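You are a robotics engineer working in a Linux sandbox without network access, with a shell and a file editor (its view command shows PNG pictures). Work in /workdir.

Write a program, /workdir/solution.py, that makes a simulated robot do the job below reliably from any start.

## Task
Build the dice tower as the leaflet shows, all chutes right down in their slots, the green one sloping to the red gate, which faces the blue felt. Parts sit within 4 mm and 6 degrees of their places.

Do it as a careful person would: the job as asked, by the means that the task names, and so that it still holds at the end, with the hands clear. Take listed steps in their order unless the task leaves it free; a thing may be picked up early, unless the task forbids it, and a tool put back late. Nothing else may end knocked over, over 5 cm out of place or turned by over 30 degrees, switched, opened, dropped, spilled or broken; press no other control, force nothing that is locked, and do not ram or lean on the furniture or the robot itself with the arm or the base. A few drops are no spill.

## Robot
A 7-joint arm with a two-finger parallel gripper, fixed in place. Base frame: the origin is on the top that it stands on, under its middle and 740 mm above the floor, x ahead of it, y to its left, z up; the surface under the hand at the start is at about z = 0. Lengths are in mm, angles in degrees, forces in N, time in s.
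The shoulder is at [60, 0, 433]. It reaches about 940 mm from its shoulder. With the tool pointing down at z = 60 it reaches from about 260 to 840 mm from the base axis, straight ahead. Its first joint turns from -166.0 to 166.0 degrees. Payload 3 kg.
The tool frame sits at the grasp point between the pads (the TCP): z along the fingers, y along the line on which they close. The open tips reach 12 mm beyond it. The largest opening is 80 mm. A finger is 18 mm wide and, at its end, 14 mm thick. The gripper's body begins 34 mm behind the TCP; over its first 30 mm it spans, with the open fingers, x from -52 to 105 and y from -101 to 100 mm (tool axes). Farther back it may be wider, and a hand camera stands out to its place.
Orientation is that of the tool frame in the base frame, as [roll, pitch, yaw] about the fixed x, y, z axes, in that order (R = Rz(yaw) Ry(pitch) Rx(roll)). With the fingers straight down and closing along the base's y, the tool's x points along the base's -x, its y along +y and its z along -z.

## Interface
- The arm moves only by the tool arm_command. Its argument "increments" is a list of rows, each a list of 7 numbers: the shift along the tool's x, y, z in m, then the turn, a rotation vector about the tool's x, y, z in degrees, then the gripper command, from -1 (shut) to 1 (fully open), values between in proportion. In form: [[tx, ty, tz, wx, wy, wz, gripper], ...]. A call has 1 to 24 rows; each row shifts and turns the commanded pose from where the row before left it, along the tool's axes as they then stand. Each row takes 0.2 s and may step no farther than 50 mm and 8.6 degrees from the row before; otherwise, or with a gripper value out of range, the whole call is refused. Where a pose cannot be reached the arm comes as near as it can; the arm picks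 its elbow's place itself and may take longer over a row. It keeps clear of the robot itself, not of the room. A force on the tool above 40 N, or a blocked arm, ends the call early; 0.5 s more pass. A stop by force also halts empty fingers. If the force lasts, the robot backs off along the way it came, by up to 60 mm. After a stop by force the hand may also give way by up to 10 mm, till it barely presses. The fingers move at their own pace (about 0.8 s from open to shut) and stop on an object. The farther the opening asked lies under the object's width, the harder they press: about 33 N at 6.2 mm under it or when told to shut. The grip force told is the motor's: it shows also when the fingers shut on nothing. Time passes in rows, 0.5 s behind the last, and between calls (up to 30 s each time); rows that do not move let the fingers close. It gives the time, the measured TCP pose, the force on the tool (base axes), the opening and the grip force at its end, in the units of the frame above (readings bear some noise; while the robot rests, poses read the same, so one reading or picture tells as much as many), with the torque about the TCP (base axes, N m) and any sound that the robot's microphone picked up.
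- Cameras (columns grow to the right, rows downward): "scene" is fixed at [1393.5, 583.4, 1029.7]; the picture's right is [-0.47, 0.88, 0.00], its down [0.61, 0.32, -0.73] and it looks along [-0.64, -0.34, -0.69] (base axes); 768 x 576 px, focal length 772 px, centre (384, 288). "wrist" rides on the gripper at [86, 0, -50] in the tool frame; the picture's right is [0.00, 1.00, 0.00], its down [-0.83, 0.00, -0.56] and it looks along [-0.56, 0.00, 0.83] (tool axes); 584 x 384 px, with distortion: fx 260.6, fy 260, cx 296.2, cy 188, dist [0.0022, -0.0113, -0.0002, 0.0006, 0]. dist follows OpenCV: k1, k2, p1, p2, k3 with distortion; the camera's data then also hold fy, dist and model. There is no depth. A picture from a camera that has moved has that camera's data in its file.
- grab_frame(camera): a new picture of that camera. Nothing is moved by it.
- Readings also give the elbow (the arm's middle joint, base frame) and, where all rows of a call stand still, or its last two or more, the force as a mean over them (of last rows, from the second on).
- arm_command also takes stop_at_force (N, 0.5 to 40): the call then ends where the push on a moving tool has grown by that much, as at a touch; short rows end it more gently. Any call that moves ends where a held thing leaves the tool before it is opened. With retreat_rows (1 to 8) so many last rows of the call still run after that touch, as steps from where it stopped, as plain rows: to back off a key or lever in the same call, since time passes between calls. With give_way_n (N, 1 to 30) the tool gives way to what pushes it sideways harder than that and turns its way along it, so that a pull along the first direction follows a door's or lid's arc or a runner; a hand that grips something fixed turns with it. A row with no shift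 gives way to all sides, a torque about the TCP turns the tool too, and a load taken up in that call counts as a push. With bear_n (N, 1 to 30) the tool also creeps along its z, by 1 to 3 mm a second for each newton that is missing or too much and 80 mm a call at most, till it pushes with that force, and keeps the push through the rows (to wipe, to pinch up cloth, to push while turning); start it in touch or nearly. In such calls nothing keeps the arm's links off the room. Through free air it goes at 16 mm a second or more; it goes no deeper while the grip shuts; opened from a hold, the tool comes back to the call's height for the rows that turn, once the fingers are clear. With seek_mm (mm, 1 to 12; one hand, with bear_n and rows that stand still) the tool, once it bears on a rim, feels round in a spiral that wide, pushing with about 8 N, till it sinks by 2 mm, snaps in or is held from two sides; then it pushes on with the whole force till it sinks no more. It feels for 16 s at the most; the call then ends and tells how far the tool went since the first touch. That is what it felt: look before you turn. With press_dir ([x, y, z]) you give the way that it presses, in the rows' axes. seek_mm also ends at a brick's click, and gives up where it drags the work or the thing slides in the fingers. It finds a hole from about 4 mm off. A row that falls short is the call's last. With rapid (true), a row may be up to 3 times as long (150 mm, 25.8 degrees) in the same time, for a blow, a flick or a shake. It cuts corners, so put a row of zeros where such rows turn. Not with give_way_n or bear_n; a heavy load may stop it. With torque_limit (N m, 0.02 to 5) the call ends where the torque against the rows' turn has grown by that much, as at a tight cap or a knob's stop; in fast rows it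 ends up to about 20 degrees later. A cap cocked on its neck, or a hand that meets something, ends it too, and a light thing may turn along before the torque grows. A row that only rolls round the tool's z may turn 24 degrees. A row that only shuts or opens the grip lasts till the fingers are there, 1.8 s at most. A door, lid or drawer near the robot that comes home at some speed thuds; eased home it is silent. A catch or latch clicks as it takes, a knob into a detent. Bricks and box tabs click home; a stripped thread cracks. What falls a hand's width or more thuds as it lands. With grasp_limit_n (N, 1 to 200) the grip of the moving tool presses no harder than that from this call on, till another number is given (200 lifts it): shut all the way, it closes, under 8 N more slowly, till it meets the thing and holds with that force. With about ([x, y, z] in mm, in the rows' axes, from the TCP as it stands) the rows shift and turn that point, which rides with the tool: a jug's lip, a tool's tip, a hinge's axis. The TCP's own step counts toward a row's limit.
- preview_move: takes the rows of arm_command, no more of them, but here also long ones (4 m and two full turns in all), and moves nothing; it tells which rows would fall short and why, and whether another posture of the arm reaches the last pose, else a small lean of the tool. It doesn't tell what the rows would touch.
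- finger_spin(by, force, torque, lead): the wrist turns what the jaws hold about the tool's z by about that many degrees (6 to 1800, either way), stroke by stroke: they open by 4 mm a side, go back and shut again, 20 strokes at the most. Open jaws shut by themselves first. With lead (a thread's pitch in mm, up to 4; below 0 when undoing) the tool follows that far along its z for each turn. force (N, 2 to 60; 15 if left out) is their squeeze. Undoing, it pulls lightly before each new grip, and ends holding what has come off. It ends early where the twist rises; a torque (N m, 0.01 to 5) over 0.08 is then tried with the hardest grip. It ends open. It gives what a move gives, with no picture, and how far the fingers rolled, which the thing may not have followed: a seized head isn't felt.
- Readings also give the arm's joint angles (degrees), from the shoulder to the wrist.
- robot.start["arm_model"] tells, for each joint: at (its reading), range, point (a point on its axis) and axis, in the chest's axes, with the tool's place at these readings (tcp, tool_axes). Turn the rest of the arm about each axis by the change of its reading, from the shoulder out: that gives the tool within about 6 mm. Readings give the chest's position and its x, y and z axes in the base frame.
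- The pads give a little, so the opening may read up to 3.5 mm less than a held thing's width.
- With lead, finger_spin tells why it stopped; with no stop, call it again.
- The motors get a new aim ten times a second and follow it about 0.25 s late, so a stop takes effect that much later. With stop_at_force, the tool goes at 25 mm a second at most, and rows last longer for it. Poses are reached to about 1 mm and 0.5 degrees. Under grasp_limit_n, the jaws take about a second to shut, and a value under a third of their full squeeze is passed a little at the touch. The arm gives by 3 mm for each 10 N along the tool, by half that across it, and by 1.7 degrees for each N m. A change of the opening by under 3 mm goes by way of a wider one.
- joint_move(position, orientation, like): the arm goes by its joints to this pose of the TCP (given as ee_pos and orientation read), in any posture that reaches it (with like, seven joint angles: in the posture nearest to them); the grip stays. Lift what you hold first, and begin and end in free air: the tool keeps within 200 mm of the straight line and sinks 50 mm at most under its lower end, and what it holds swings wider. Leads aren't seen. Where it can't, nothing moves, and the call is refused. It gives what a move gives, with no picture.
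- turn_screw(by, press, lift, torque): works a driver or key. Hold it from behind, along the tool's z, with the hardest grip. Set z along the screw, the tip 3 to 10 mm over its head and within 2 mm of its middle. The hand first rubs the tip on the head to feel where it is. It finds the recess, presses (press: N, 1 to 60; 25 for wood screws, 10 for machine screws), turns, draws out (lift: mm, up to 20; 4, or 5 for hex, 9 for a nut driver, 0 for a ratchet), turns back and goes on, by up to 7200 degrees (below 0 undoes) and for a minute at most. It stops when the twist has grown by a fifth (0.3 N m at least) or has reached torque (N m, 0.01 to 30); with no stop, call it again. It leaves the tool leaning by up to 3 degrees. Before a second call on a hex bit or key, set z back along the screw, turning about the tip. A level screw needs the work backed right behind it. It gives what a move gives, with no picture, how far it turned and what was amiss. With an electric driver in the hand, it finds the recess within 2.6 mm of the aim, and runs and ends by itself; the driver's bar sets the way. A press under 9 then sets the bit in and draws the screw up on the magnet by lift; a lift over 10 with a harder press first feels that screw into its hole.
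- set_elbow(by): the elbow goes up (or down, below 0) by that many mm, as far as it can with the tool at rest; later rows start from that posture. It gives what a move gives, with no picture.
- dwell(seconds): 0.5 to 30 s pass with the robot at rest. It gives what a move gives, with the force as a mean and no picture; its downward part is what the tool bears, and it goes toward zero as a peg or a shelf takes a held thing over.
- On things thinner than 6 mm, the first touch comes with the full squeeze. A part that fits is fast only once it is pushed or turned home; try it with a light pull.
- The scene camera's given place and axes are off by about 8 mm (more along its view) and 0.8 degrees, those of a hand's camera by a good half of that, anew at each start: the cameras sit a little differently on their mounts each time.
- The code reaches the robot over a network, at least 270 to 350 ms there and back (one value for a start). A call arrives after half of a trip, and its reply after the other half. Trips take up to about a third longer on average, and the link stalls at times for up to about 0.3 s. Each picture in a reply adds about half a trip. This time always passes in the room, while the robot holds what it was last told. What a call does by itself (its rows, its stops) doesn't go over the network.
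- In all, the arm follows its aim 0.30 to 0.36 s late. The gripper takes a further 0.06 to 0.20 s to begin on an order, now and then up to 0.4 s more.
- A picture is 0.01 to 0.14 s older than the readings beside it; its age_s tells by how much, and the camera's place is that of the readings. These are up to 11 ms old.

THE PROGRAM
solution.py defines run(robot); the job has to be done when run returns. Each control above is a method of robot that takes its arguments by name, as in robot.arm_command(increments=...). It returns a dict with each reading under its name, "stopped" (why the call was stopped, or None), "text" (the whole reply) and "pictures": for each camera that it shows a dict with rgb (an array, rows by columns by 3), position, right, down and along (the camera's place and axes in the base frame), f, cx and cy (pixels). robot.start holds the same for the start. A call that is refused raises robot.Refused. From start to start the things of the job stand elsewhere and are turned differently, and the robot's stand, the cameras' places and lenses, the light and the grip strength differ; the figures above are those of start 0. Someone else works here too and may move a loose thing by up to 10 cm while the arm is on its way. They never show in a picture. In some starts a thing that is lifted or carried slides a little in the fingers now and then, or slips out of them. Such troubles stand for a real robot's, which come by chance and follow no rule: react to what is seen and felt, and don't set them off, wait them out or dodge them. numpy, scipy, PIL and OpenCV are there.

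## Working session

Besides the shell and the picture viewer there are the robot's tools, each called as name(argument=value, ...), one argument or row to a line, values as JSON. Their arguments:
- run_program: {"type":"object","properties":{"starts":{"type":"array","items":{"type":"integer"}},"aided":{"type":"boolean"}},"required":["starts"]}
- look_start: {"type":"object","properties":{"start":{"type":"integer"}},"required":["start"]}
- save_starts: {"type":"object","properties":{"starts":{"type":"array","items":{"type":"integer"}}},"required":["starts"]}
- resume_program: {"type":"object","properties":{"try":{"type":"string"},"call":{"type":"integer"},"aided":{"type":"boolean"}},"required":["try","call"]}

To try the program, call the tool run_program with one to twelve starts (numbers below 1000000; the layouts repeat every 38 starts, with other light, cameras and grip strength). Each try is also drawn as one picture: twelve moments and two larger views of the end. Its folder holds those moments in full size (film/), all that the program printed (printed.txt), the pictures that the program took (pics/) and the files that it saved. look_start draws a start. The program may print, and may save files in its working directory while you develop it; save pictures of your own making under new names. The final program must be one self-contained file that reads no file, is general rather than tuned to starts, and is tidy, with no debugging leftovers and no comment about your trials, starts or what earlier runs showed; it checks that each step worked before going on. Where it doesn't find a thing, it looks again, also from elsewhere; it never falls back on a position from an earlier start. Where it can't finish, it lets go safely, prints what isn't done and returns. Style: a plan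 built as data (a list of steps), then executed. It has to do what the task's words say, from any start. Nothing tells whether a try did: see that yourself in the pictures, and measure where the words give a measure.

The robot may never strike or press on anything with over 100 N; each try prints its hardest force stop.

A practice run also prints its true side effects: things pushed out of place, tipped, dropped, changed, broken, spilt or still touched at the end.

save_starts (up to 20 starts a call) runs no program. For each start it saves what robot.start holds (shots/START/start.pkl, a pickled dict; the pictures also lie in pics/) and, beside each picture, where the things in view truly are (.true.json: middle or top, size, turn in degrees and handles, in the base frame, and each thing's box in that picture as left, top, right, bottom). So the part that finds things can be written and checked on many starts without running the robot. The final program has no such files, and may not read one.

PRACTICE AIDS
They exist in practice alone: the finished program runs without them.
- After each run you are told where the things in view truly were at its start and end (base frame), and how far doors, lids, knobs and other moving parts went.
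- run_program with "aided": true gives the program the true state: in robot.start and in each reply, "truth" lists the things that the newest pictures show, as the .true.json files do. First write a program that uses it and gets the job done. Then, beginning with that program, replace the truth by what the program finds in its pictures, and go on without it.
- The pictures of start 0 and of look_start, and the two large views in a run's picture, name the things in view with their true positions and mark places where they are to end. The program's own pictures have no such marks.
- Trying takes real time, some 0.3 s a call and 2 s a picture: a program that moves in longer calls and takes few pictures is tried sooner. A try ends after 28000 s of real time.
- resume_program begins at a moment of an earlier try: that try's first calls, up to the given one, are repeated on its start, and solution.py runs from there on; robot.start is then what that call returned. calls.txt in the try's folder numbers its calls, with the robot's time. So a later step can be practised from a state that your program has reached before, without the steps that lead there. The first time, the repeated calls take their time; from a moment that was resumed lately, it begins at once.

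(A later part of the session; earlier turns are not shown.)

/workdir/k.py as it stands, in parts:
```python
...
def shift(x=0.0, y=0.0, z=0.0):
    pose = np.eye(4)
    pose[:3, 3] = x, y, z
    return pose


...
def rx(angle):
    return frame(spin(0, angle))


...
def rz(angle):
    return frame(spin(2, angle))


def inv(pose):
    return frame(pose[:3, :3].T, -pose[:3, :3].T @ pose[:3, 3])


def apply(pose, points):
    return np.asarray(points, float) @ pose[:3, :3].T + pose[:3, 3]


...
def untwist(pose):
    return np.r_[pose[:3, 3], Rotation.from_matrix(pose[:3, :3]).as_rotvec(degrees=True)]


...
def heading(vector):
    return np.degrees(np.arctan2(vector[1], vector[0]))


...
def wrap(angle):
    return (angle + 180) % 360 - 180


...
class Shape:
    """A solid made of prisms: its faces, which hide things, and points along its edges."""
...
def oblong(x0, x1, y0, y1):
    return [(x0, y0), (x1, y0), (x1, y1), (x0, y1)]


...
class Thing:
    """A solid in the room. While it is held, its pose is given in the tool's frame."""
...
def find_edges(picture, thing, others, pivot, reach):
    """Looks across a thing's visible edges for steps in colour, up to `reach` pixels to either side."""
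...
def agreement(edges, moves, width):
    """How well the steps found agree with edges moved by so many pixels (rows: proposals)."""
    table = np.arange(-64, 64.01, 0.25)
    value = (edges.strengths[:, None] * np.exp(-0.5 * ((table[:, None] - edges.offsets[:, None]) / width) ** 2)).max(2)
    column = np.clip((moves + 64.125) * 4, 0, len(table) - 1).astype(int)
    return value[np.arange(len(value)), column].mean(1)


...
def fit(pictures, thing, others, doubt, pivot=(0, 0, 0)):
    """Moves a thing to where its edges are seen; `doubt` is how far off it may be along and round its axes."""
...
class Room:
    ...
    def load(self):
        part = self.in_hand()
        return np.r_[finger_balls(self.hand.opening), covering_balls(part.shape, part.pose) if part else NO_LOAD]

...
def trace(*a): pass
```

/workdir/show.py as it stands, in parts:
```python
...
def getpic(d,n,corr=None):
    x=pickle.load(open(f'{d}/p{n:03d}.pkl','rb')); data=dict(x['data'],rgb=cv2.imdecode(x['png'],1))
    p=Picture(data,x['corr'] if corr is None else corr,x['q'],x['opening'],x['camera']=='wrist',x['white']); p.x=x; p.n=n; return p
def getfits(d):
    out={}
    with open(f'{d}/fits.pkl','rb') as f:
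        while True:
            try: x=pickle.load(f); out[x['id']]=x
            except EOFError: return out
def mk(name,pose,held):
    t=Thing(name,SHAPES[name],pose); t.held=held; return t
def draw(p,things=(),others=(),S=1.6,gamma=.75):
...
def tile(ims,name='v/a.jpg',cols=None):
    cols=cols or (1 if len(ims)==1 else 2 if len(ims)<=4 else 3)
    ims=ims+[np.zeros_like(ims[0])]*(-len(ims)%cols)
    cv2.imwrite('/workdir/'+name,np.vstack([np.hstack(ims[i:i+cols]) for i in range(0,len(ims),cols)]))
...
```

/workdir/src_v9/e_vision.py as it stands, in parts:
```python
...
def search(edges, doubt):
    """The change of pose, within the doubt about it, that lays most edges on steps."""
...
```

View /workdir/v/a.jpg

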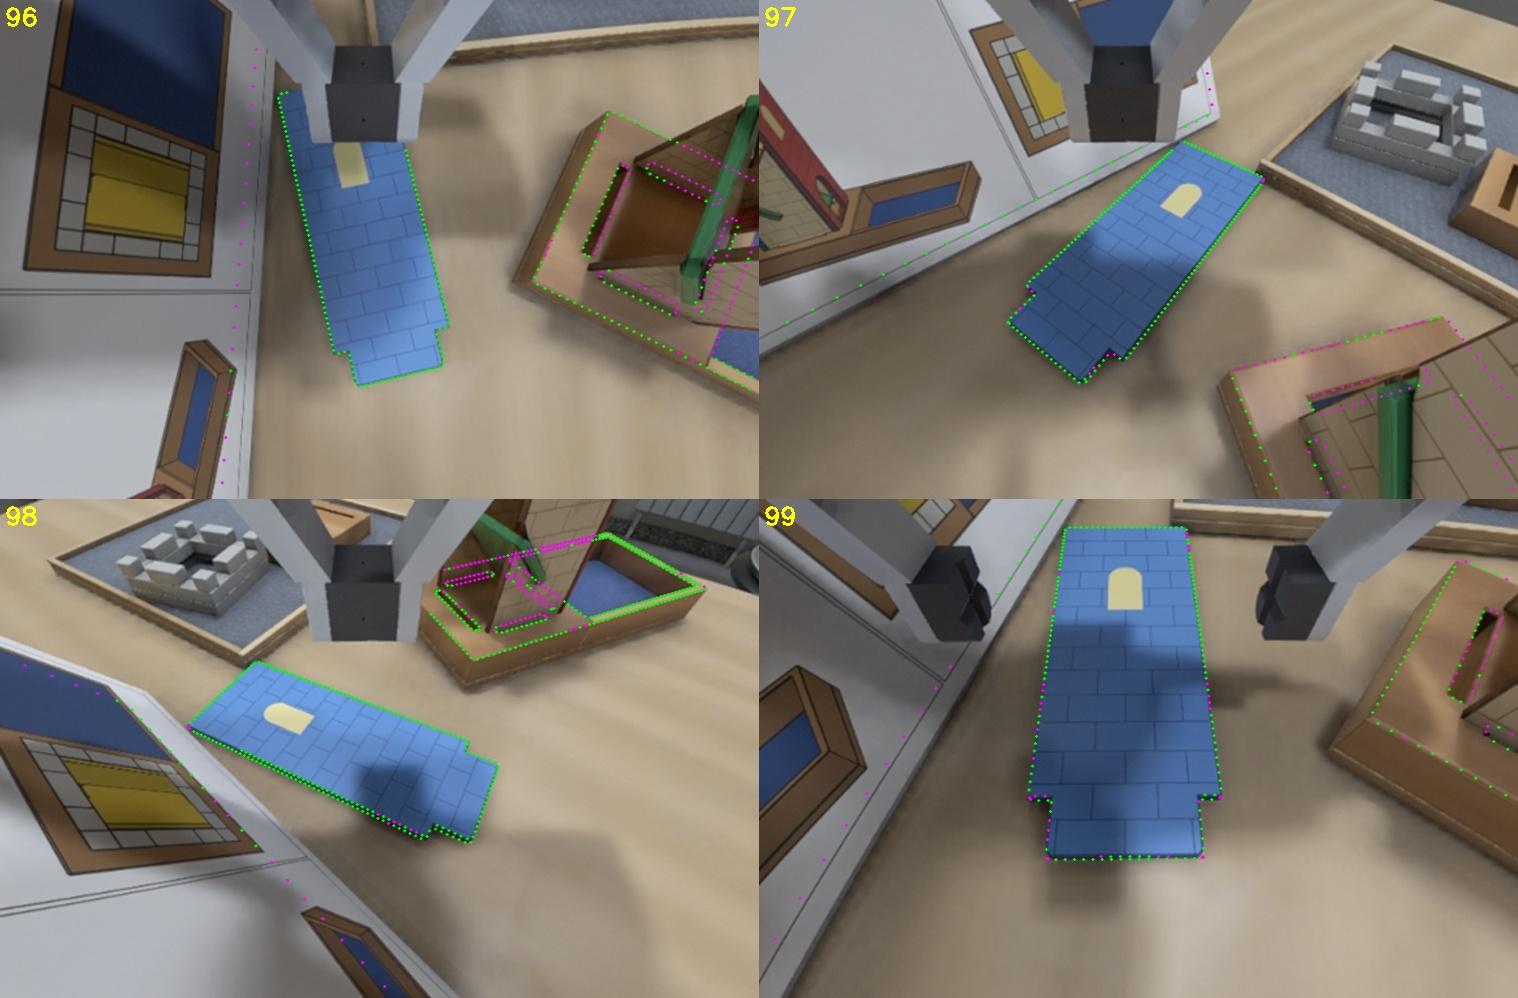

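```bash
cd /workdir && cat > t_leaf.py <<'E'
from show import *
import re,os
for d in sorted(glob.glob('/workdir/runs/02[79]*')+glob.glob('/workdir/runs/033*')):
    if not os.path.exists(d+'/ck3.pkl'): continue
    ck=pickle.load(open(d+'/ck3.pkl','rb')); tr={}
    for f in sorted(glob.glob(d+'/p0*.pkl'))[:14]:
        T=pickle.load(open(f,'rb'))['truth']
        if T is None: continue
        T=T['things'] if isinstance(T,dict) else T
        for t in T: tr.setdefault(t['name'],t)
    out=[]
    for a,b in (('leaflet','dice tower leaflet'),('chute tray','tower chute tray'),('wall tray','tower wall tray')):
        if b in tr:
            pose=ck['things'][a]['pose']; e=apply(inv(pose),np.array(tr[b]['centre'],float))
            out.append(f"{a} {e[0]:6.1f} {e[1]:6.1f} {wrap(tr[b]['yaw']-heading(pose[:3,0])):5.1f}")
    q=[re.search(r'q (\S+) n (\d+)',l).groups() for l in open(d+'/trace.txt') if ' leaflet  pics' in l][:3]
    print(d[-12:],' | '.join(out),q)
E
python3 t_leaf.py; cat src/e_vision.py
```

```text
027_start100 leaflet   -1.9    1.5  -0.2 | chute tray   -1.6    0.3  -0.0 | wall tray    4.1   -0.1  -0.4 [('0.47', '107')]
027_start101 leaflet   -6.2  -16.8   0.2 | chute tray   -3.6   -0.6   0.6 | wall tray    2.3    0.4   0.6 [('0.45', '101')]
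027_start102 leaflet   -9.5   -4.2  -2.4 | chute tray   -1.9    3.6  -0.1 | wall tray    4.9    1.8   0.6 [('0.47', '111')]
027_start103 leaflet    2.2    0.8   0.1 | chute tray   -0.1   -0.4   0.5 | wall tray    0.4    0.1   0.2 [('0.48', '104')]
027_start104 leaflet   -9.5  -16.0   0.7 | chute tray   -0.2    2.0   0.5 | wall tray    3.6    2.3   1.1 [('0.58', '106')]
027_start105 leaflet   -5.6  -17.2   0.2 | chute tray    0.9    1.0   0.0 | wall tray    7.6    0.3   0.3 [('0.67', '106')]
027_start106 leaflet    1.8    1.6   0.3 | chute tray   -4.8   -4.6  -0.7 | wall tray    4.2    1.3   0.2 [('0.46', '104')]
027_start107 leaflet   -1.3  -15.9  -0.1 | chute tray    0.1    0.3  -0.6 | wall tray   -0.1   -4.0  -0.2 [('0.61', '101')]
027_start108 leaflet   -4.5  -16.8   0.3 | chute tray   -1.1    0.5   0.8 | wall tray   -0.4    1.0   0.7 [('0.66', '110')]
027_start109 leaflet   -5.0  -16.0   0.5 | chute tray   -0.9    2.4   0.1 | wall tray    3.8    1.5   0.2 [('0.56', '107')]
027_start110 leaflet    4.7  -16.9  -0.4 | chute tray   -0.1    0.1  -0.1 | wall tray   -1.4   -0.3  -0.2 [('0.63', '110')]
027_start111 leaflet   -4.2  -17.2  -0.1 | chute tray   -0.8    0.8  -0.1 | wall tray    5.2    0.9  -0.2 [('0.59', '105')]
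029_start200 leaflet   -5.0  -16.1  -0.0 | chute tray    0.8    1.8   0.4 | wall tray    5.1    0.6   0.2 [('0.55', '108')]
029_start201 leaflet   -5.8  -17.4   0.4 | chute tray   -0.2    0.4   0.2 | wall tray    4.8    0.3   0.3 [('0.61', '111')]
029_start202 leaflet    0.3    2.4   0.2 | chute tray   -4.1    1.4   0.2 | wall tray   -0.4    1.7   0.3 [('0.55', '101')]
029_start207 leaflet   -4.7   -4.3  -1.9 | chute tray   -0.7    1.3  -0.6 | wall tray    4.4    1.9  -0.1 [('0.45', '107')]
029_start212 leaflet    1.7    0.5  -0.7 | chute tray    0.7    0.4   0.0 | wall tray    5.6    0.2  -0.7 [('0.48', '107')]
029_start213 leaflet    5.5  -17.5  -0.6 | chute tray   -3.6    0.6  -0.6 | wall tray    1.4    1.7  -0.2 [('0.50', '111')]
029_start214 leaflet   -1.1    1.7  -0.4 | chute tray   -1.2    1.0  -0.2 | wall tray    4.8    0.3  -0.5 [('0.51', '105')]
029_start215 leaflet    4.2  -18.2   0.2 | chute tray    0.7   -1.0   0.4 | wall tray    0.8    0.1   0.5 [('0.58', '105')]
029_start216 leaflet   -3.7  -16.7   0.3 | chute tray    0.4    1.4  -0.6 | wall tray    4.9   -0.1   0.1 [('0.61', '111')]
029_start217 leaflet    1.3    2.6   0.4 | chute tray    0.6    1.0   0.6 | wall tray    1.0    1.4   0.4 [('0.50', '105')]
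029_start218 leaflet   -5.8  -16.1   0.5 | chute tray    0.3    1.4   0.5 | wall tray    4.8    1.7   1.0 [('0.56', '111')]
029_start219 leaflet   -5.9  -16.4   0.4 | chute tray    0.3    0.8   0.1 | wall tray    4.5    0.7   0.4 [('0.57', '111')]
033_start120 leaflet    2.0    1.2   0.5 | chute tray    0.9   -4.1  -0.0 | wall tray    1.4    1.4   0.7 [('0.47', '106')]
033_start121 leaflet   -3.9   -9.1  -2.2 | chute tray    1.6   -1.1   0.4 | wall tray    1.8    0.9   0.3 [('0.54', '111')]
033_start122 leaflet    1.6    0.7  -0.3 | chute tray    1.1   -0.5  -0.1 | wall tray    0.4    1.7   0.4 [('0.46', '106')]
033_start123 leaflet   -7.0  -17.7  -0.5 | chute tray   -1.3    1.1  -0.4 | wall tray    3.4   -1.0  -0.3 [('0.62', '100')]
033_start124 leaflet   -5.1  -15.9  -0.1 | chute tray    0.9    2.3   0.4 | wall tray    0.4    0.9   0.2 [('0.64', '109')]
033_start125 leaflet   -0.7    0.9  -0.2 | chute tray   -0.1    1.7  -0.2 | wall tray    4.6    1.3  -0.1 [('0.52', '109')]
033_start126 leaflet    0.0    1.0   0.0 | chute tray    1.0    0.5   0.3 | wall tray    0.0    1.3   0.3 [('0.50', '103')]
033_start127 leaflet    0.9    3.9   0.1 | chute tray    0.2    1.7  -0.5 | wall tray   -0.9    2.1  -0.6 [('0.56', '106')]
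033_start128 leaflet    1.8    0.9  -0.4 | chute tray    0.7    0.4  -0.4 | wall tray    0.7    1.1   0.3 [('0.51', '99')]
033_start129 leaflet   -7.4  -16.7   0.1 | chute tray   -0.9    2.0   0.1 | wall tray    2.7    1.5   0.0 [('0.55', '108')]
033_start130 leaflet   -0.1   -0.8  -0.6 | chute tray   -1.0   -2.6   0.1 | wall tray    4.4   -1.4  -1.0 [('0.60', '103')]
033_start131 leaflet   -1.7   -5.2  -1.9 | chute tray   -1.7    3.4  -0.6 | wall tray    3.4    0.1  -0.0 [('0.48', '104')]
# --------------------------------------------------------------------------------- pictures

MOUNT = shift(86.1, 0, -50.2) @ ry(-34.2) @ rz(90)      # the wrist camera's nominal place on the tool


def ramp(value, low, high):
    return np.clip((value - low) / (high - low), 0, 1)


def log_colour(rgb):
    """Log brightness, and log red and blue against green."""
    logs = np.log(cv2.GaussianBlur(rgb, (0, 0), 0.7) + 6)
    return np.stack([logs.mean(2), logs[..., 0] - logs[..., 1], logs[..., 2] - logs[..., 1]], 2)


def table_colour(rgb):
    """The log colour of the table: the commonest one in mid-picture that is clearly warmer than the greys."""
    rows, columns = rgb.shape[0] // 8, rgb.shape[1] // 8
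    colour = log_colour(rgb)[rows:-rows:3, columns:-columns:3].reshape(-1, 3)
    colour = colour[colour[:, 0] > np.percentile(colour[:, 0], 30)]
    warm, levels = colour[:, 1] - colour[:, 2], np.arange(0, 0.8, 0.02)
    votes = (np.abs(warm[:, None] - levels) < 0.06).mean(0) * (levels + 0.1) ** 2 * (levels > np.percentile(warm, 5) + 0.2)
    return np.median(colour[np.abs(warm - levels[votes.argmax()]) < 0.1], 0)


class Picture:
    """A picture with its camera. `tool` is the tool's pose, for pictures from the wrist."""

    def __init__(self, data, correction, q, opening, on_wrist, white=None):
        self.rgb = np.asarray(data["rgb"], np.float32)
        axes = Rotation.from_matrix(np.array([data["right"], data["down"], data["along"]]).T).as_matrix()
        self.given = frame(axes, data["position"])
        self.correction, self.q, self.opening = correction, q, opening
        self.tool = self.given @ inv(MOUNT) if on_wrist else None
        self.focal = np.array([data["f"], data.get("fy", data["f"])])
        self.centre = np.array([data["cx"], data["cy"]]) - 0.5
        self.lens = data.get("dist", np.zeros(5))
        self.white = table_colour(self.rgb) if white is None else white
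        self.free = self.unobstructed()
        self.maps = None

    @property
    def pose(self):
        return self.given @ self.correction

    def project(self, points):
        local = (points - self.pose[:3, 3]) @ self.pose[:3, :3]
        x, y = (np.clip(local[..., i] / np.maximum(local[..., 2], 1), -2, 2) for i in (0, 1))
        k1, k2, p1, p2, k3 = self.lens
        r2 = np.minimum(x * x + y * y, 2.5)
        scale = 1 + r2 * (k1 + r2 * (k2 + r2 * k3))
        bent = np.stack([x * scale + 2 * p1 * x * y + p2 * (r2 + 2 * x * x),
                         y * scale + p1 * (r2 + 2 * y * y) + 2 * p2 * x * y], -1)
        return np.where(local[..., 2:] > 1, bent * self.focal + self.centre, -99)

    def unobstructed(self):
        """1 where the picture shows the room, 0 on the robot and along the border."""
        free = np.zeros(self.rgb.shape[:2], np.uint8)
        free[3:-3, 3:-3] = 1
        if self.tool is not None:
            for side, sections in itertools.product((-1, 1), (((10, -1, 15), (-11, -1, 15)),
                                                               ((-9, 4, 16), (-27, 10, 28), (-45, 10, 28)))):
                corners = [(x, side * (self.opening / 2 + y), z) for z, *ys in sections for y in ys for x in (-11, 11)]
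                hull = cv2.convexHull(self.project(apply(self.tool, corners)).round().astype(np.int32))
                cv2.fillConvexPoly(free, hull, 0)
            return free
        links = chain(np.array([self.q]))
        balls = np.vstack([place_balls(link, own)[0] for link, own in zip(links, BALLS)]
                          + [place_balls(links.tool, finger_balls(self.opening))[0]]
                          + [(*SHOULDER[:2], z, 80) for z in range(150, 500, 70)])
        depths = np.maximum((balls[:, :3] - self.pose[:3, 3]) @ self.pose[:3, 2], 50)
        for at, radius in zip(self.project(balls[:, :3]), (balls[:, 3] + 18) * self.focal[0] / depths):
            cv2.circle(free, tuple(int(v) for v in at), int(radius), 0, -1)
        return free

    def block(self, points):
        """Leaves the area that some points span out of all searches."""
        local = apply(inv(self.pose), points)
        ahead = points[local[:, 2] > np.abs(local[:, :2]).max(1) / 2]
        if len(ahead) > 2:
            cv2.fillConvexPoly(self.free, cv2.convexHull(self.project(ahead).astype(np.int32)), 0)

    def index(self, pixels):
        height, width = self.free.shape
        return (np.clip(pixels[..., 1] + 0.5, 0, height - 1).astype(int),
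                np.clip(pixels[..., 0] + 0.5, 0, width - 1).astype(int))

    def colours(self):
        """How well each pixel fits each name in COLOURS, judged against the table's wood."""
        if self.maps is None:
            light, red, blue = np.moveaxis(log_colour(self.rgb) - self.white + [0, 0.16, -0.25], 2, 0)
            neutral = 1 - ramp(np.abs(red - blue), 0.2, 0.32)
            maps = {"blue": ramp(blue - red, 0.3, 0.5), "green": ramp(np.minimum(-red, 0.1 - blue), 0.1, 0.25),
                    "yellow": ramp(-blue, 0.45, 0.65) * ramp(red, -0.1, 0.05) * (1 - ramp(red, 0.4, 0.55)),
                    "red": ramp(red + 0.4 * blue, 0.3, 0.5)}
            neutral = neutral * (1 - maps["green"])
            maps["wood"] = ramp(red - blue, 0.16, 0.3) * (1 - maps["yellow"]) * (1 - maps["red"])
            maps["brown"] = maps["wood"] * ramp(red, 0.17, 0.24)
            maps["table"] = maps["wood"] - maps["brown"]
            maps["sand"] = ramp(-red, -0.135, -0.105) * ramp(red, 0, 0.04) * ramp(-blue, 0.03, 0.1) * (1 - maps["yellow"])
            around = cv2.blur(light, (25, 25))
            maps["grey"] = neutral * (1 - ramp(light, -0.25, 0.05))
            maps["white"] = neutral * ramp(light, -0.35, 0.05)
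            maps["stone"] = neutral * np.maximum(ramp(light, -0.3, 0), ramp(light - around, 0.05, 0.25))
            maps["dark"] = ramp(cv2.blur(light, (11, 11)) - light, 0.02, 0.2)
            maps["ground"] = np.maximum(maps["wood"], maps["grey"] * ramp(blue - red, 0.02, 0.08))
            self.maps = np.stack([maps[name] for name in COLOURS]).astype(np.float32)
        return self.maps


# ------------------------------------------------------------- finding things by their colours

COLOURS = ("blue", "green", "yellow", "red", "wood", "brown", "table", "sand", "grey", "white", "stone", "dark", "ground")


def grid(xs, ys, zs):
    return np.array(list(itertools.product(*(np.atleast_1d(v) for v in (xs, ys, zs)))), float)


def border(x, y, z, count=5):
    """Points round a rectangle of given half sizes."""
    share = np.linspace(-0.85, 0.85, count)
    return np.r_[grid(share * x, (-y, y), z), grid((-x, x), share * y, z)]


class Sign:
    """How a thing looks: groups of (colour, weight, points). A weight below 0 speaks against it there.

    The very first point, with its colour, is the key that picks the places worth trying.
    """

    def __init__(self, *groups, turns=360):
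        self.turns = turns
        self.points = np.concatenate([points for _, _, points in groups])
        self.colours = np.concatenate([[COLOURS.index(name)] * len(points) for name, _, points in groups])
        self.weights = np.concatenate([[weight / len(points)] * len(points) for _, weight, points in groups])

    def match(self, poses, pictures):
        """How well the pictures agree with each pose, 0 to 1; what none of them shows counts for little."""
        out = []
        for some in np.array_split(poses, 1 + len(poses) // 2000):
            points = self.points @ some[:, :3, :3].transpose(0, 2, 1) + some[:, None, :3, 3]
            total, seen = 0.0, 0.0
            for picture in pictures:
                at = picture.index(picture.project(points))
                value = picture.colours()[(self.colours, *at)]
                total = total + np.where(self.weights < 0, 1 - value, value) * picture.free[at]
                seen = seen + picture.free[at]
            agreement = np.where(seen > 0, total / np.maximum(seen, 1), np.where(self.weights < 0, 0.6, 0.3))
            out.append(agreement @ np.abs(self.weights) / np.abs(self.weights).sum())
        return np.concatenate(out)

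    def clues(self, pictures, around, radius, step, heights):
        """Points on a grid round a place, and for each picture how strongly it shows the key colour there."""
        offsets = np.arange(-radius, radius + 1, step)
        cells = grid(around[0] + offsets, around[1] + offsets, heights)
        maps = [cv2.dilate(picture.colours()[self.colours[0]], np.ones((5, 5))) * picture.free for picture in pictures]
        return cells, np.array([shown[picture.index(picture.project(cells))] for shown, picture in zip(maps, pictures)])

    def spot(self, pictures, around, radius, levels=(0.0,), step=10.0):
        """The upright pose within a radius of a place that fits the pictures best, and how well."""
        cells, strength = self.clues(pictures, around, radius, step, levels[0] + self.points[0, 2])
        cells = cells[strength.max(0) > 0.5]
        if not len(cells):
            return None, 0.0
        turns = spin(2, np.arange(0, self.turns, 7.5))
        poses = frame(turns, cells[::1 + len(cells) // 1500, None] - turns @ self.points[0]).reshape(-1, 4, 4)
        rng = np.random.default_rng(0)
        for spread in (0.6, 0.35, 0.2, 0.1):
            best = poses[np.argsort(-self.match(poses, pictures))[:40]]
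            poses = np.repeat(best, 25, 0) @ twist(rng.normal(0, spread, (25 * len(best), 6)) * [step, step, 0, 0, 0, 7.5])
            poses[:, 2, 3] = rng.choice(levels, len(poses))
            poses = np.r_[best, poses]
        quality = self.match(poses, pictures)
        return poses[quality.argmax()], quality.max()

    def seek(self, pictures, around, radius, stances):
        """Like spot, for a thing that may lie in any way; the stances are the likeliest."""
        cells, strength = self.clues(pictures, around, radius, 8.0, (4, 18, 32, 50, 75, 100))
        cells = cells[(strength > 0.5).sum(0) >= min(2, len(pictures))]
        if not len(cells):
            return None, 0.0
        rng, count = np.random.default_rng(0), 40000
        body = self.points[self.weights > 0]
        lean = rng.normal(0, 1, (count, 6)) * rng.choice((4, 12, 90), (count, 1)) * [0, 0, 0, 1, 1, 0]
        poses = frame(spin(2, rng.uniform(0, 360, count)), rng.choice(cells, count)) @ twist(lean) @ rng.choice(stances, count)
        poses = poses @ frame(np.eye(3), -rng.choice(body, count))
        for spread in 7 * 0.8 ** np.arange(12):
            lowest = (poses[:, 2, :3] @ body.T).min(1) + poses[:, 2, 3]
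            poses[:, 2, 3] += np.clip(lowest, 2, 40) - lowest
            quality = self.match(poses, pictures)
            best = poses[np.argsort(-quality)[:int(20 + 25 * spread)]]
            moves = twist(rng.normal(0, spread, (20 * len(best), 6)) * rng.choice((0.2, 1), (20 * len(best), 6)))
            poses = np.r_[best, np.repeat(best, 20, 0) @ shift(*body.mean(0)) @ moves @ shift(*-body.mean(0))]
        return best[0], quality.max()


def span(half, count):
    return np.linspace(-half, half, count)


def on_board(xs, heights):
    return apply(BOARD, grid(xs, 0, heights))


SIGNS = {
    "leaflet": Sign(("blue", 1, on_board((130, 102, 158), (68, 46, 90))),
                    ("white", 2, np.r_[on_board(span(200, 9), (6, 287)), on_board((-203, 203), span(130, 7) + 148)]),
                    ("white", 1, on_board(span(180, 6), span(110, 4) + 148)),
                    ("yellow", 0.3, on_board(55 + span(8, 2), 68 + span(10, 2))),
                    ("white", -2, np.r_[on_board(span(200, 7), 312), on_board((-224, 224), span(130, 6) + 148)]),
                    ("wood", 1, grid(span(200, 9), -108, 0))),
    "base": Sign(("blue", 3, grid((45, 1, 23, 67, 89), (0, -34, -17, 17, 34), 10)),
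                 ("brown", 2, np.r_[border(42, 45, 28), grid(span(15, 2), span(15, 2), 28)] + TOWER[:3, 3] * X),
                 ("wood", 1, np.r_[grid(45 + span(50, 6), (-48, 48), 28), grid(103, span(40, 4), 28)]),
                 ("dark", 1, np.r_[grid(span(15, 4), (-31, 31), 27), grid((-31, 31), span(20, 4), 27)] - 55 * X),
                 ("table", 1.5, border(116, 61, 14, 7))),
    "chute tray": Sign(("green", 1.5, grid((55, 27, 41, 69, 83), 75, (58, 48, 68))),
                       ("yellow", 2, grid(55 + span(30, 5), (5, -65), (30, 42))),
                       ("wood", 1, grid(55 + span(22, 3), (40, -30), 18)),
                       ("grey", 1.5, border(108, 113, 8)), ("wood", 1.5, border(136, 141, 4))),
    "wall tray": Sign(("red", 2, grid((-55, -81, -29), -65, (100, 80, 155, 175))),
                      ("blue", 1.5, grid(-55 + span(26, 4), 5, (100, 155, 165, 175))),
                      ("grey", 1.5, border(108, 113, 8)), ("wood", 1.5, border(136, 141, 4))),
    "crown": Sign(("stone", 3, np.r_[grid(33.5, 0, 27), border(33.5, 33.5, 27, 7), grid((-33, 33), (-33, 33), 29)]),
                  ("stone", -1.5, grid(span(13, 3), span(13, 3), 16)),
                  ("stone", -2, border(51, 51, 16)), ("ground", 1, border(58, 58, 8)), turns=90),
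}


def silhouette(shape, colour):
    """The sign of a part seen from any side: its colour within its outline, and none of that just outside."""
    if shape is CROWN:
        return Sign((colour, 2, np.r_[border(36, 36, 5), border(33, 33, 16), border(33, 33, 26, 3)]),
                    (colour, -1, np.r_[border(52, 52, 15), grid(span(10, 2), span(10, 2), 15)]))
    edge = np.flatnonzero(shape.points[:, 1] > 2)
    edge = edge[::len(edge) // 36]
    rim, out = shape.points[edge] * [1, 0, 1], shape.first_normal[edge]
    face = grid(span(shape.half[0] - 10, 3), 0, shape.middle[2] + span(shape.half[2] - 10, 5))
    inside, outside = np.r_[face, rim - 3 * out], rim + 3 * out
    return Sign((colour, 1, inside[shape.contains(inside)]), (colour, -1, outside[~shape.contains(outside)]))


# ---------------------------------------------------------------- measuring things by their edges


class Thing:
    """A solid in the room. While it is held, its pose is given in the tool's frame."""

    def __init__(self, name, shape, pose=None, held=False):
        self.name, self.shape, self.pose, self.held = name, shape, pose, held

    def seen_at(self, picture):
        if not self.held:
            return self.pose
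        return (tool_pose(picture.q) if picture.tool is None else picture.tool) @ self.pose

    def box(self, margin=0.0):
        return self.pose @ shift(*self.shape.middle), self.shape.half + margin


Edges = namedtuple("Edges", "offsets strengths by_thing by_camera pixels normals")


def find_edges(picture, thing, others, pivot, reach):
    """Looks across a thing's visible edges for steps in colour, up to `reach` pixels to either side."""
    shape, pose, camera = thing.shape, thing.seen_at(picture), picture.pose
    eye = apply(inv(pose), camera[:3, 3])
    sight = unit(eye - shape.points)
    facing = np.stack([(sight * shape.first_normal).sum(1), (sight * shape.second_normal).sum(1)])
    points = apply(pose, shape.points)
    pixels = picture.project(points)
    tangents = picture.project(points + shape.tangents @ pose[:3, :3].T * 0.5) - pixels
    scale = picture.focal[0] / np.linalg.norm(eye - shape.points, axis=1)
    sliver = (facing.min(0) > 0) & (facing.min(0) * shape.depths * scale < 2)
    keep = np.flatnonzero((facing.max(0) > 0) & ~sliver & (picture.free[picture.index(pixels)] > 0)
                          & (np.linalg.norm(tangents, axis=1) > 0.12 * scale))
    for other in [thing] + [o for o in others if o is not thing and o.pose is not None]:
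        to_other = inv(other.seen_at(picture))
        keep = keep[~other.shape.hides(apply(to_other, camera[:3, 3]), apply(to_other, points[keep]))]
    if not len(keep):
        return None
    points, pixels, tangents = points[keep], pixels[keep], unit(tangents[keep])
    normals = np.c_[-tangents[:, 1], tangents[:, 0]]

    across = np.arange(-reach - 1, reach + 1.01, 0.5)
    at = (pixels[:, None, None] + across[:, None, None] * normals[:, None, None]
          + np.array([-1.2, 0, 1.2])[:, None] * tangents[:, None, None]).astype(np.float32)
    flat = at.reshape(len(keep), -1, 2)
    profile = cv2.remap(picture.rgb, flat[..., 0], flat[..., 1], cv2.INTER_CUBIC, borderMode=cv2.BORDER_REPLICATE)
    profile = profile.reshape(len(keep), len(across), 3, 3).mean(2)
    step = np.linalg.norm(profile[:, 2:] - profile[:, :-2], axis=2)
    before, here, after = step[:, :-2], step[:, 1:-1], step[:, 2:]
    offsets = across[2:-2] + 0.25 * (before - after) / np.minimum(before - 2 * here + after, -1e-6)
    contrast = here / (profile[:, 2:-2].mean(2) + 40)
    strengths = contrast ** 2 / (contrast ** 2 + 0.07 ** 2) * ((here >= before) & (here > after))
    strengths *= picture.free[picture.index(at[:, 2:-2, 1])]
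    order = np.argsort(-strengths, axis=1)[:, :int(2 + reach / 2)]
    offsets, strengths = np.take_along_axis(offsets, order, 1), np.take_along_axis(strengths, order, 1)

    local = apply(inv(camera), points)
    slope = np.c_[normals * picture.focal, -(normals * picture.focal * local[:, :2]).sum(1) / local[:, 2]] / local[:, 2:]
    own = slope @ camera[:3, :3].T @ pose[:3, :3]
    return Edges(np.where(strengths > 0, offsets, 99), strengths,
                 np.c_[own, np.radians(np.cross(shape.points[keep] - pivot, own))],
                 -np.c_[slope, np.radians(np.cross(local, slope))], pixels, normals)


def gather(pictures, thing, others, pivot, reach):
    found = [e for e in (find_edges(p, thing, others, pivot, reach) for p in pictures) if e is not None]
    return Edges(*map(np.concatenate, zip(*found))) if found else None


def agreement(edges, moves, width):
    """How well the steps found agree with edges moved by so many pixels (rows: proposals)."""
    table = np.arange(-64, 64.01, 0.25)
    value = (edges.strengths[:, None] * np.exp(-0.5 * ((table[:, None] - edges.offsets[:, None]) / width) ** 2)).max(2)
    column = np.clip((moves + 64.125) * 4, 0, len(table) - 1).astype(int)
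    return value[np.arange(len(value)), column].mean(1)


def search(edges, doubt):
    """The change of pose, within the doubt about it, that lays most edges on steps."""
    rng = np.random.default_rng(0)
    pick = rng.permutation(len(edges.offsets))[:500]
    edges = Edges(*(field[pick] for field in edges))
    tries = np.r_[np.zeros((1, 6)), rng.normal(0, 1.2, (5000, 6))]
    size = np.sqrt(np.mean((edges.by_thing * doubt) ** 2, 0)) + 1e-6
    for width in (2.2, 1.5, 1.0, 0.7, 0.6):
        value = agreement(edges, tries * doubt @ edges.by_thing.T, width) - 0.002 * (tries ** 2).sum(1)
        best = tries[np.argsort(-value)[:40]]
        tries = np.r_[best, np.repeat(best, 50, 0) + rng.normal(0, 1, (2000, 6)) * np.minimum(0.5, 0.5 * width / size)]
    return best[0] * doubt


def nearest_steps(edges, moves, width):
    """For each edge point: the miss to its likeliest step, and the weight that it deserves."""
    miss = edges.offsets - moves[:, None]
    weight = edges.strengths / (1 + (miss / width) ** 2) ** 2
    best = weight.argmax(1)[:, None]
    return np.take_along_axis(miss, best, 1)[:, 0], np.take_along_axis(weight, best, 1)[:, 0]


Fit = namedtuple("Fit", "quality count moved spread")


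def fit(pictures, thing, others, doubt, pivot=(0, 0, 0)):
    """Moves a thing to where its edges are seen; `doubt` is how far off it may be along and round its axes."""
    doubt, pivot = np.array(doubt, float) + 1e-4, np.array(pivot, float)
    start, total = thing.pose @ shift(*pivot), np.zeros(6)
    edges = gather(pictures, thing, others, pivot, 2)
    if edges is None:
        return Fit(0.0, 0, total, doubt)
    reach = np.percentile(np.linalg.norm(edges.by_thing * doubt, axis=1), 90) * 2.5
    for rounds in ((min(reach, 40), 6) if reach > 12 else (reach,) if reach > 1.5 else ()):
        edges = gather(pictures, thing, others, pivot, int(rounds + 2))
        if edges is not None:
            total += search(edges, doubt * min(1, rounds / reach))
            thing.pose = start @ twist(total) @ shift(*-pivot)
    for width in (1.2, 0.8):
        edges = gather(pictures, thing, others, pivot, 4)
        if edges is None:
            return Fit(0.0, 0, total, doubt)
        change = np.zeros(6)
        for _ in range(8):
            miss, weight = nearest_steps(edges, edges.by_thing @ change, width)
            information = edges.by_thing.T * weight @ edges.by_thing + np.diag(doubt ** -2)
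            change += np.linalg.solve(information, edges.by_thing.T @ (weight * miss) - (total + change) / doubt ** 2)
        total += change
        thing.pose = start @ twist(total) @ shift(*-pivot)
    quality = agreement(edges, (edges.by_thing @ change)[None], 0.8)[0]
    return Fit(quality, len(miss), total, np.sqrt(np.diag(np.linalg.inv(information))))


def best_fit(pictures, thing, poses, others, doubts, pivot=(0, 0, 0)):
    """Fits a thing from each of some poses, once for each doubt; gives the best pose reached and its quality."""
    results = []
    for pose in poses:
        trial = Thing(thing.name, thing.shape, pose, thing.held)
        quality = [fit(pictures, trial, others, doubt, pivot).quality for doubt in doubts][-1]
        results.append((trial.pose, quality))
    return max(results, key=lambda result: result[1])


def calibrate(pictures, thing, correction):
    """Finds the camera's true place on its mount, together with a thing that stands on the table."""
    doubt = np.array([6, 6, 9, 0.6, 0.6, 0.6, 30, 30, 0.02, 0.005, 0.005, 10])
    rough = []
    for picture in pictures:
        single = Thing(thing.name, thing.shape, thing.pose)
        fit([picture], single, [], (7, 7, 7, 0.4, 0.4, 2))
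        rough.append(inv(picture.pose) @ single.pose)

    def mismatch(x):
        place = thing.pose @ twist(x[6:])
        return np.r_[np.concatenate([untwist(inv(place) @ p.given @ twist(x[:6]) @ seen) * [1, 1, 1, 2, 2, 2]
                                     for p, seen in zip(pictures, rough)]), 0.5 * x / doubt]

    x = least_squares(mismatch, np.zeros(12), loss="soft_l1").x
    correction[:] = twist(x[:6])
    thing.pose = thing.pose @ shift(x[6], x[7]) @ rz(x[11])
    for width in (2.0, 1.2, 0.8, 0.8):
        edges = gather(pictures, thing, [], np.zeros(3), 5)
        slopes = np.c_[edges.by_camera, edges.by_thing]
        known, change = np.r_[untwist(correction), np.zeros(6)], np.zeros(12)
        for _ in range(8):
            miss, weight = nearest_steps(edges, slopes @ change, width)
            change += np.linalg.solve(slopes.T * weight @ slopes + np.diag(doubt ** -2),
                                      slopes.T @ (weight * miss) - (known + change) / doubt ** 2)
        correction[:] = correction @ twist(change[:6])
        thing.pose = thing.pose @ shift(*change[6:8]) @ rz(change[11])
    return [fit([p], Thing(thing.name, thing.shape, thing.pose), [], np.zeros(6)).quality for p in pictures]
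```

```bash
cd /workdir && cat > t_leaf2.py <<'E'
from show import *
import re,os
ims=[]
for d in sorted(glob.glob('/workdir/runs/02[79]*')+glob.glob('/workdir/runs/033*')):
    if not os.path.exists(d+'/ck3.pkl'): continue
    tr={}
    for f in sorted(glob.glob(d+'/p0*.pkl'))[:14]:
        T=pickle.load(open(f,'rb'))['truth']
        if T is None: continue
        T=T['things'] if isinstance(T,dict) else T
        for t in T: tr.setdefault(t['name'],t)
    t=tr['dice tower leaflet']; true=shift(*t['centre'][:2])@rz(t['yaw'])
    F=getfits(d); out=[]
    for name,tn in (('leaflet','dice tower leaflet'),('wall tray','tower wall tray'),('chute tray','tower chute tray')):
        if tn not in tr: continue
        t=tr[tn]; true=shift(*t['centre'][:2])@rz(t['yaw'])
        f=[f for f in F.values() if f['name']==name][0]
        out+=[untwist(inv(true)@f['before'])[[0,1,5]].round(1),untwist(inv(true)@f['after'])[[0,1,5]].round(1)]
        if name=='leaflet' and len(ims)<4: ims.append(draw(getpic(d,f['pics'][-1],f['corr']),[mk('leaflet',true,False)],S=1.3))
    print(d[-12:],*out)
tile(ims)
E
python3 t_leaf2.py
```

```text
027_start100 [ 1.9 -1.2  0.7] [ 1.9 -1.5  0.2] [-5.9  2.2  0.1] [-4.1  0.1  0.4] [-1.6  0.5 -0.4] [ 1.6 -0.3  0. ]
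027_start101 [ 2.   2.8 -0.7] [ 6.2 16.8 -0.2] [ 3.9  0.7 -4. ] [-2.3 -0.4 -0.6] [-0.8  1.5 -0.2] [ 3.6  0.6 -0.6]
027_start102 [13.6 -2.3  0.2] [9.4 4.6 2.4] [11.2 -2.6 -1.8] [-4.9 -1.8 -0.6] [-1.1 -1.3 -0.6] [ 1.9 -3.6  0.1]
027_start103 [-2.9  2.2 -0.8] [-2.2 -0.8 -0.1] [ 2.4 -2.4 -3.4] [-0.4 -0.1 -0.2] [-3.1  1.9  0.5] [ 0.1  0.4 -0.5]
027_start104 [ 4.2  4.9 -0.4] [ 9.7 15.8 -0.7] [11.5 -3.8 -1.9] [-3.7 -2.2 -1.1] [-0.5 -0.4  0.1] [ 0.2 -2.  -0.5]
027_start105 [1.7 6.4 0.4] [ 5.6 17.1 -0.2] [ 6.  -2.6 -0.4] [-7.6 -0.3 -0.3] [-2.   0.7 -0. ] [-0.9 -1.  -0. ]
027_start106 [-2.7  2.7 -1.5] [-1.8 -1.6 -0.3] [ 4.9  3.2 -1.4] [-4.2 -1.3 -0.2] [-1.5  1.8  0.5] [4.8 4.7 0.7]
027_start107 [-0.1  6.   0.1] [ 1.3 15.9  0.1] [-2.8  6.1  4.9] [0.  4.  0.2] [0.  1.1 1.3] [-0.1 -0.3  0.6]
027_start108 [2.9 6.7 0.3] [ 4.6 16.8 -0.3] [ 9.6 -3.1 -2.7] [ 0.4 -1.  -0.7] [-0.1  0.7 -0.1] [ 1.1 -0.5 -0.8]
027_start109 [-1.7 -0.8  0.5] [ 5.1 16.  -0.5] [ 7.3 -2.1  1.1] [-3.8 -1.5 -0.2] [ 0.6 -0.7 -0.3] [ 0.9 -2.4 -0.1]
027_start110 [-1.1  7.   0.2] [-4.8 16.8  0.4] [-3.6  4.6  3.9] [1.4 0.3 0.2] [-3.3 -2.2  4.3] [ 0.1 -0.1  0.1]
027_start111 [1.9 7.9 0.5] [ 4.1 17.2  0.1] [ 6.5 -4.2 -2.1] [-5.2 -0.9  0.2] [-3.4  1.1 -1.1] [ 0.8 -0.8  0.1]
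029_start200 [1.8 6.6 0.7] [ 5.  16.1  0. ] [1.6 1.5 2.5] [-5.1 -0.6 -0.2] [-3.7 -2.3  1.1] [-0.8 -1.8 -0.4]
029_start201 [-1.6  0.9  0.4] [ 6.  17.4 -0.4] [1.  2.6 2.7] [-4.9 -0.3 -0.3] [-4.5 -0.2  0.4] [ 0.2 -0.4 -0.2]
029_start202 [ 3.2 -0.2 -0.2] [-0.3 -2.4 -0.2] [3.  6.9 2.9] [ 0.4 -1.8 -0.3] [-4.4 -0.9  1.8] [ 4.1 -1.4 -0.2]
029_start207 [6.1 0.3 2. ] [4.6 4.5 1.9] [-0.3 -5.7 -5.3] [-4.4 -2.   0.1] [14.3  5.5 -3.2] [ 0.8 -1.3  0.6]
029_start212 [-5.2  0.4  1.4] [-1.7 -0.5  0.7] [-5.2  0.3 -2.3] [-5.6 -0.3  0.7] [ 2.5  1.1 -0.7] [-0.7 -0.4 -0. ]
029_start213 [-3.3  3.2 -0.7] [-5.7 17.5  0.6] [2.7 4.4 0.7] [-1.4 -1.7  0.2] [-3.3 -4.2  2.6] [ 3.6 -0.6  0.6]
029_start214 [-1.1 -1.6  1. ] [ 1.1 -1.7  0.4] [ 0.7 -3.7 -2.2] [-4.8 -0.3  0.5] [-2.9  1.1 -0.1] [ 1.2 -1.   0.2]
029_start215 [-1.9  5.6 -1.4] [-4.1 18.2 -0.2] [5.4 5.6 0. ] [-0.8 -0.1 -0.5] [ 4.   2.8 -1.5] [-0.7  1.1 -0.4]
029_start216 [-1.   7.1  0.2] [ 3.8 16.7 -0.3] [ 6.3 -1.6 -1.2] [-4.9  0.1 -0.1] [-5.1  0.2 -0.2] [-0.3 -1.4  0.6]
029_start217 [-3.7 -1.1 -0.7] [-1.3 -2.6 -0.4] [ 1.3 -3.  -3.6] [-1.  -1.4 -0.4] [-2.1  0.3  1.2] [-0.6 -1.  -0.6]
029_start218 [ 2.3  5.4 -0.4] [ 5.9 16.  -0.5] [-1.3 -8.5 -7.5] [-4.8 -1.6 -1. ] [-0.2  0.3 -0.1] [-0.4 -1.4 -0.5]
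029_start219 [2.7 6.6 0.2] [ 6.  16.3 -0.4] [ 3.8 -3.7 -1.9] [-4.5 -0.7 -0.4] [-4.1  1.4 -1.4] [-0.3 -0.8 -0.1]
033_start120 [-2.3  2.1 -0.9] [-2.  -1.2 -0.5] [ 4.   0.5 -3.2] [-1.4 -1.4 -0.7] [ 1.2  0.9 -2.4] [-0.9  4.1  0. ]
033_start121 [-4.9  0.4  0.3] [3.6 9.2 2.2] [-2.5  3.8  3.2] [-1.8 -0.9 -0.3] [-0.9  0.6  1.8] [-1.6  1.1 -0.4]
033_start122 [-3.2  3.4 -1. ] [-1.5 -0.7  0.3] [ 2.8 -2.5 -1.8] [-0.4 -1.7 -0.4] [-4.3 -0.9  3.3] [-1.1  0.5  0.1]
033_start123 [-1.7  4.7  0.4] [ 6.9 17.8  0.5] [-0.6  0.8 -2.3] [-3.4  1.   0.3] [-2.1 -2.2  2. ] [ 1.3 -1.1  0.4]
033_start124 [1.1 6.  0.7] [ 5.1 15.9  0.1] [1.1 1.1 2.2] [-0.4 -0.9 -0.2] [ 0.4 -1.3 -0.8] [-0.9 -2.3 -0.4]
033_start125 [-2.7  0.3  0.5] [ 0.7 -0.9  0.2] [-0.2  3.2  2.7] [-4.6 -1.3  0.1] [-1.7  2.  -3. ] [ 0.1 -1.7  0.2]
033_start126 [3.9 0.8 0.3] [-0. -1. -0.] [-1.2  5.2  4.6] [-0.  -1.3 -0.3] [ 3.5  1.5 -0.4] [-1.  -0.5 -0.3]
033_start127 [-3.2 -0.7  0. ] [-0.9 -3.9 -0.1] [ 3.7 -3.  -4.4] [ 0.9 -2.1  0.6] [ 3.7  2.9 -1.9] [-0.2 -1.7  0.5]
033_start128 [-2.6  2.8 -0.5] [-1.8 -0.9  0.4] [-2.6  5.9  4.9] [-0.7 -1.1 -0.3] [ 1.4  3.5 -1.3] [-0.7 -0.4  0.4]
033_start129 [4.3 5.8 0.1] [ 7.4 16.7 -0.1] [-0.1  2.7  1.7] [-2.7 -1.5 -0. ] [ 6.3 -0.  -1.5] [ 0.9 -2.  -0.1]
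033_start130 [-2.9  5.6  0.3] [0.1 0.8 0.6] [-6.8  4.4  1.8] [-4.5  1.4  1. ] [-1.2 -1.4  3.3] [ 1.   2.6 -0.1]
033_start131 [-0.8  1.5  0.5] [1.5 5.2 1.9] [ 1.6 -5.9 -3.1] [-3.4 -0.1  0. ] [13.6  5.4  0.3] [ 1.8 -3.3  0.6]
```

View /workdir/v/a.jpg

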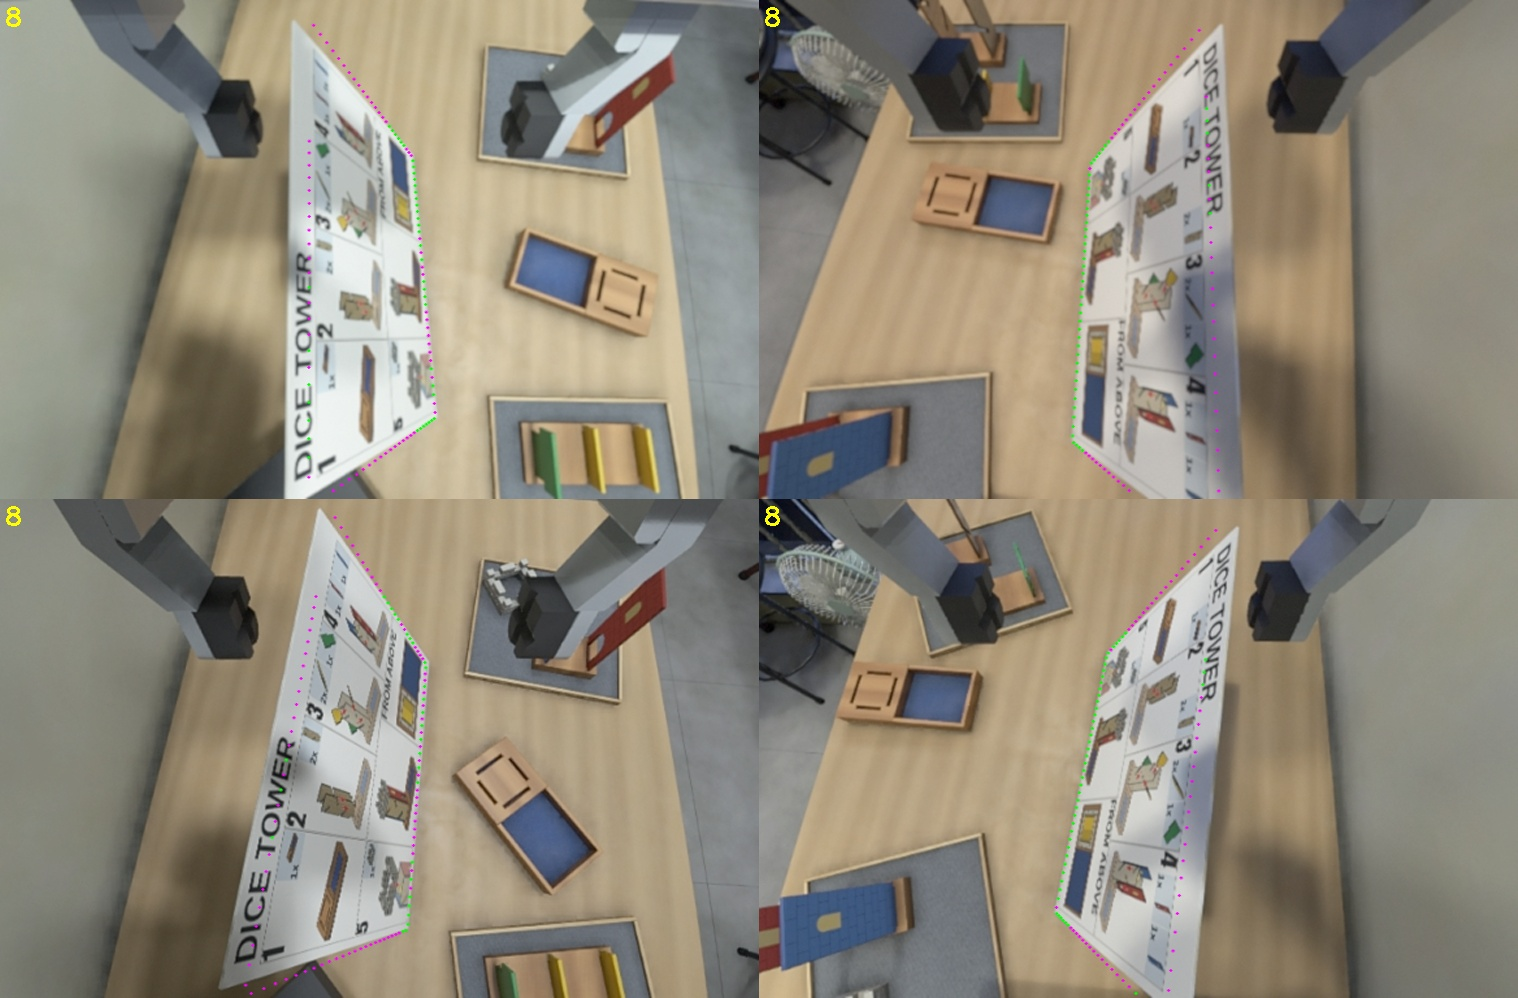

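```bash
cd /workdir && cat > t_leaf3.py <<'E'
from show import *
import re,os,k
S=[]
for d in sorted(glob.glob('/workdir/runs/02[79]*')+glob.glob('/workdir/runs/033*')):
    if not os.path.exists(d+'/ck3.pkl'): continue
    tr={}
    for f in sorted(glob.glob(d+'/p0*.pkl'))[:14]:
        T=pickle.load(open(f,'rb'))['truth']
        if T is None: continue
        T=T['things'] if isinstance(T,dict) else T
        for t in T: tr.setdefault(t['name'],t)
    t=tr['dice tower leaflet']; true=shift(*t['centre'][:2])@rz(t['yaw'])
    f=[f for f in getfits(d).values() if f['name']=='leaflet'][0]
    S.append((getpic(d,f['pics'][-1],f['corr']),true,f['before']))
pickle.dump(S,open('/tmp/leaf.pkl','wb'))
def score(y0,lean,L,w):
    sh=Shape(([oblong(-w,w,0,L)],shift(0,y0,0)@rx(-lean)@rx(90),-3,0,("high",)),step=12)
    return np.mean([agreement(e,np.zeros((1,len(e.offsets))),1.2)[0] for e in (find_edges(p,Thing('l',sh,t),[],np.zeros(3),4) for p,t,_ in S)])
for lean in (27,28,29,30,31,32):
    print(lean,[round(score(-96,lean,L,210),2) for L in (290,294,297,300,303,306,310)])
E
python3 t_leaf3.py
```

```text
27 [np.float64(0.56), np.float64(0.52), np.float64(0.51), np.float64(0.5), np.float64(0.5), np.float64(0.5), np.float64(0.5)]
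28 [np.float64(0.57), np.float64(0.56), np.float64(0.56), np.float64(0.56), np.float64(0.57), np.float64(0.56), np.float64(0.56)]
29 [np.float64(0.63), np.float64(0.63), np.float64(0.65), np.float64(0.64), np.float64(0.61), np.float64(0.66), np.float64(0.72)]
30 [np.float64(0.58), np.float64(0.59), np.float64(0.56), np.float64(0.57), np.float64(0.67), np.float64(0.63), np.float64(0.54)]
31 [np.float64(0.53), np.float64(0.51), np.float64(0.56), np.float64(0.61), np.float64(0.51), np.float64(0.49), np.float64(0.48)]
32 [np.float64(0.5), np.float64(0.57), np.float64(0.53), np.float64(0.47), np.float64(0.46), np.float64(0.46), np.float64(0.45)]
```

```bash
cd /workdir && cat > t_leaf4.py <<'E'
from show import *
from scipy.optimize import minimize
S=pickle.load(open('/tmp/leaf.pkl','rb'))
def shape(y0,lean,L,w,z0=0): return Shape(([oblong(-w,w,0,L)],shift(0,y0,z0)@rx(-lean)@rx(90),-3,0,("high",)),step=12)
def score(*a):
    sh=shape(*a)
    return np.mean([agreement(e,np.zeros((1,len(e.offsets))),1.2)[0] for e in (find_edges(p,Thing('l',sh,t),[],np.zeros(3),4) for p,t,_ in S)])
for x0 in ([-96,29,310,210],[-96,30,304,210],[-96,28.5,315,210]):
    x0=np.array(x0,float); r=minimize(lambda x:-score(*x),x0,method='Nelder-Mead',options=dict(initial_simplex=np.r_[[x0],x0+np.diag([1.5,.4,4,2])],maxfev=130))
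    print(r.x.round(1),-r.fun)
    sh=shape(*r.x); E=[]
    for p,t,b in S:
        th=Thing('l',sh,b); q=fit([p],th,[],(5,5,0,0,0,2.5)).quality; E.append(np.r_[untwist(inv(t)@th.pose)[[0,1,5]],q])
    E=np.array(E); print(E.mean(0).round(2),E.std(0).round(2),E.min(0).round(2),E.max(0).round(2))
E
python3 t_leaf4.py
```

```text
[-97.2  29.7 307.  210.5] 0.7794084317995934
[ 0.1  -0.01 -0.03  0.86] [0.93 0.81 0.36 0.04] [-2.33 -1.6  -0.72  0.77] [2.49 2.   0.65 0.93]
[-97.2  29.8 306.7 210.7] 0.7794284626287029
[ 0.1  -0.01 -0.03  0.86] [0.93 0.81 0.36 0.04] [-2.28 -1.59 -0.74  0.77] [2.53 1.99 0.66 0.93]
[-97.1  29.7 306.7 210.6] 0.7793940980831658
[ 0.1  -0.   -0.03  0.86] [0.93 0.8  0.37 0.05] [-2.3  -1.59 -0.75  0.76] [2.49 1.93 0.66 0.93]
```

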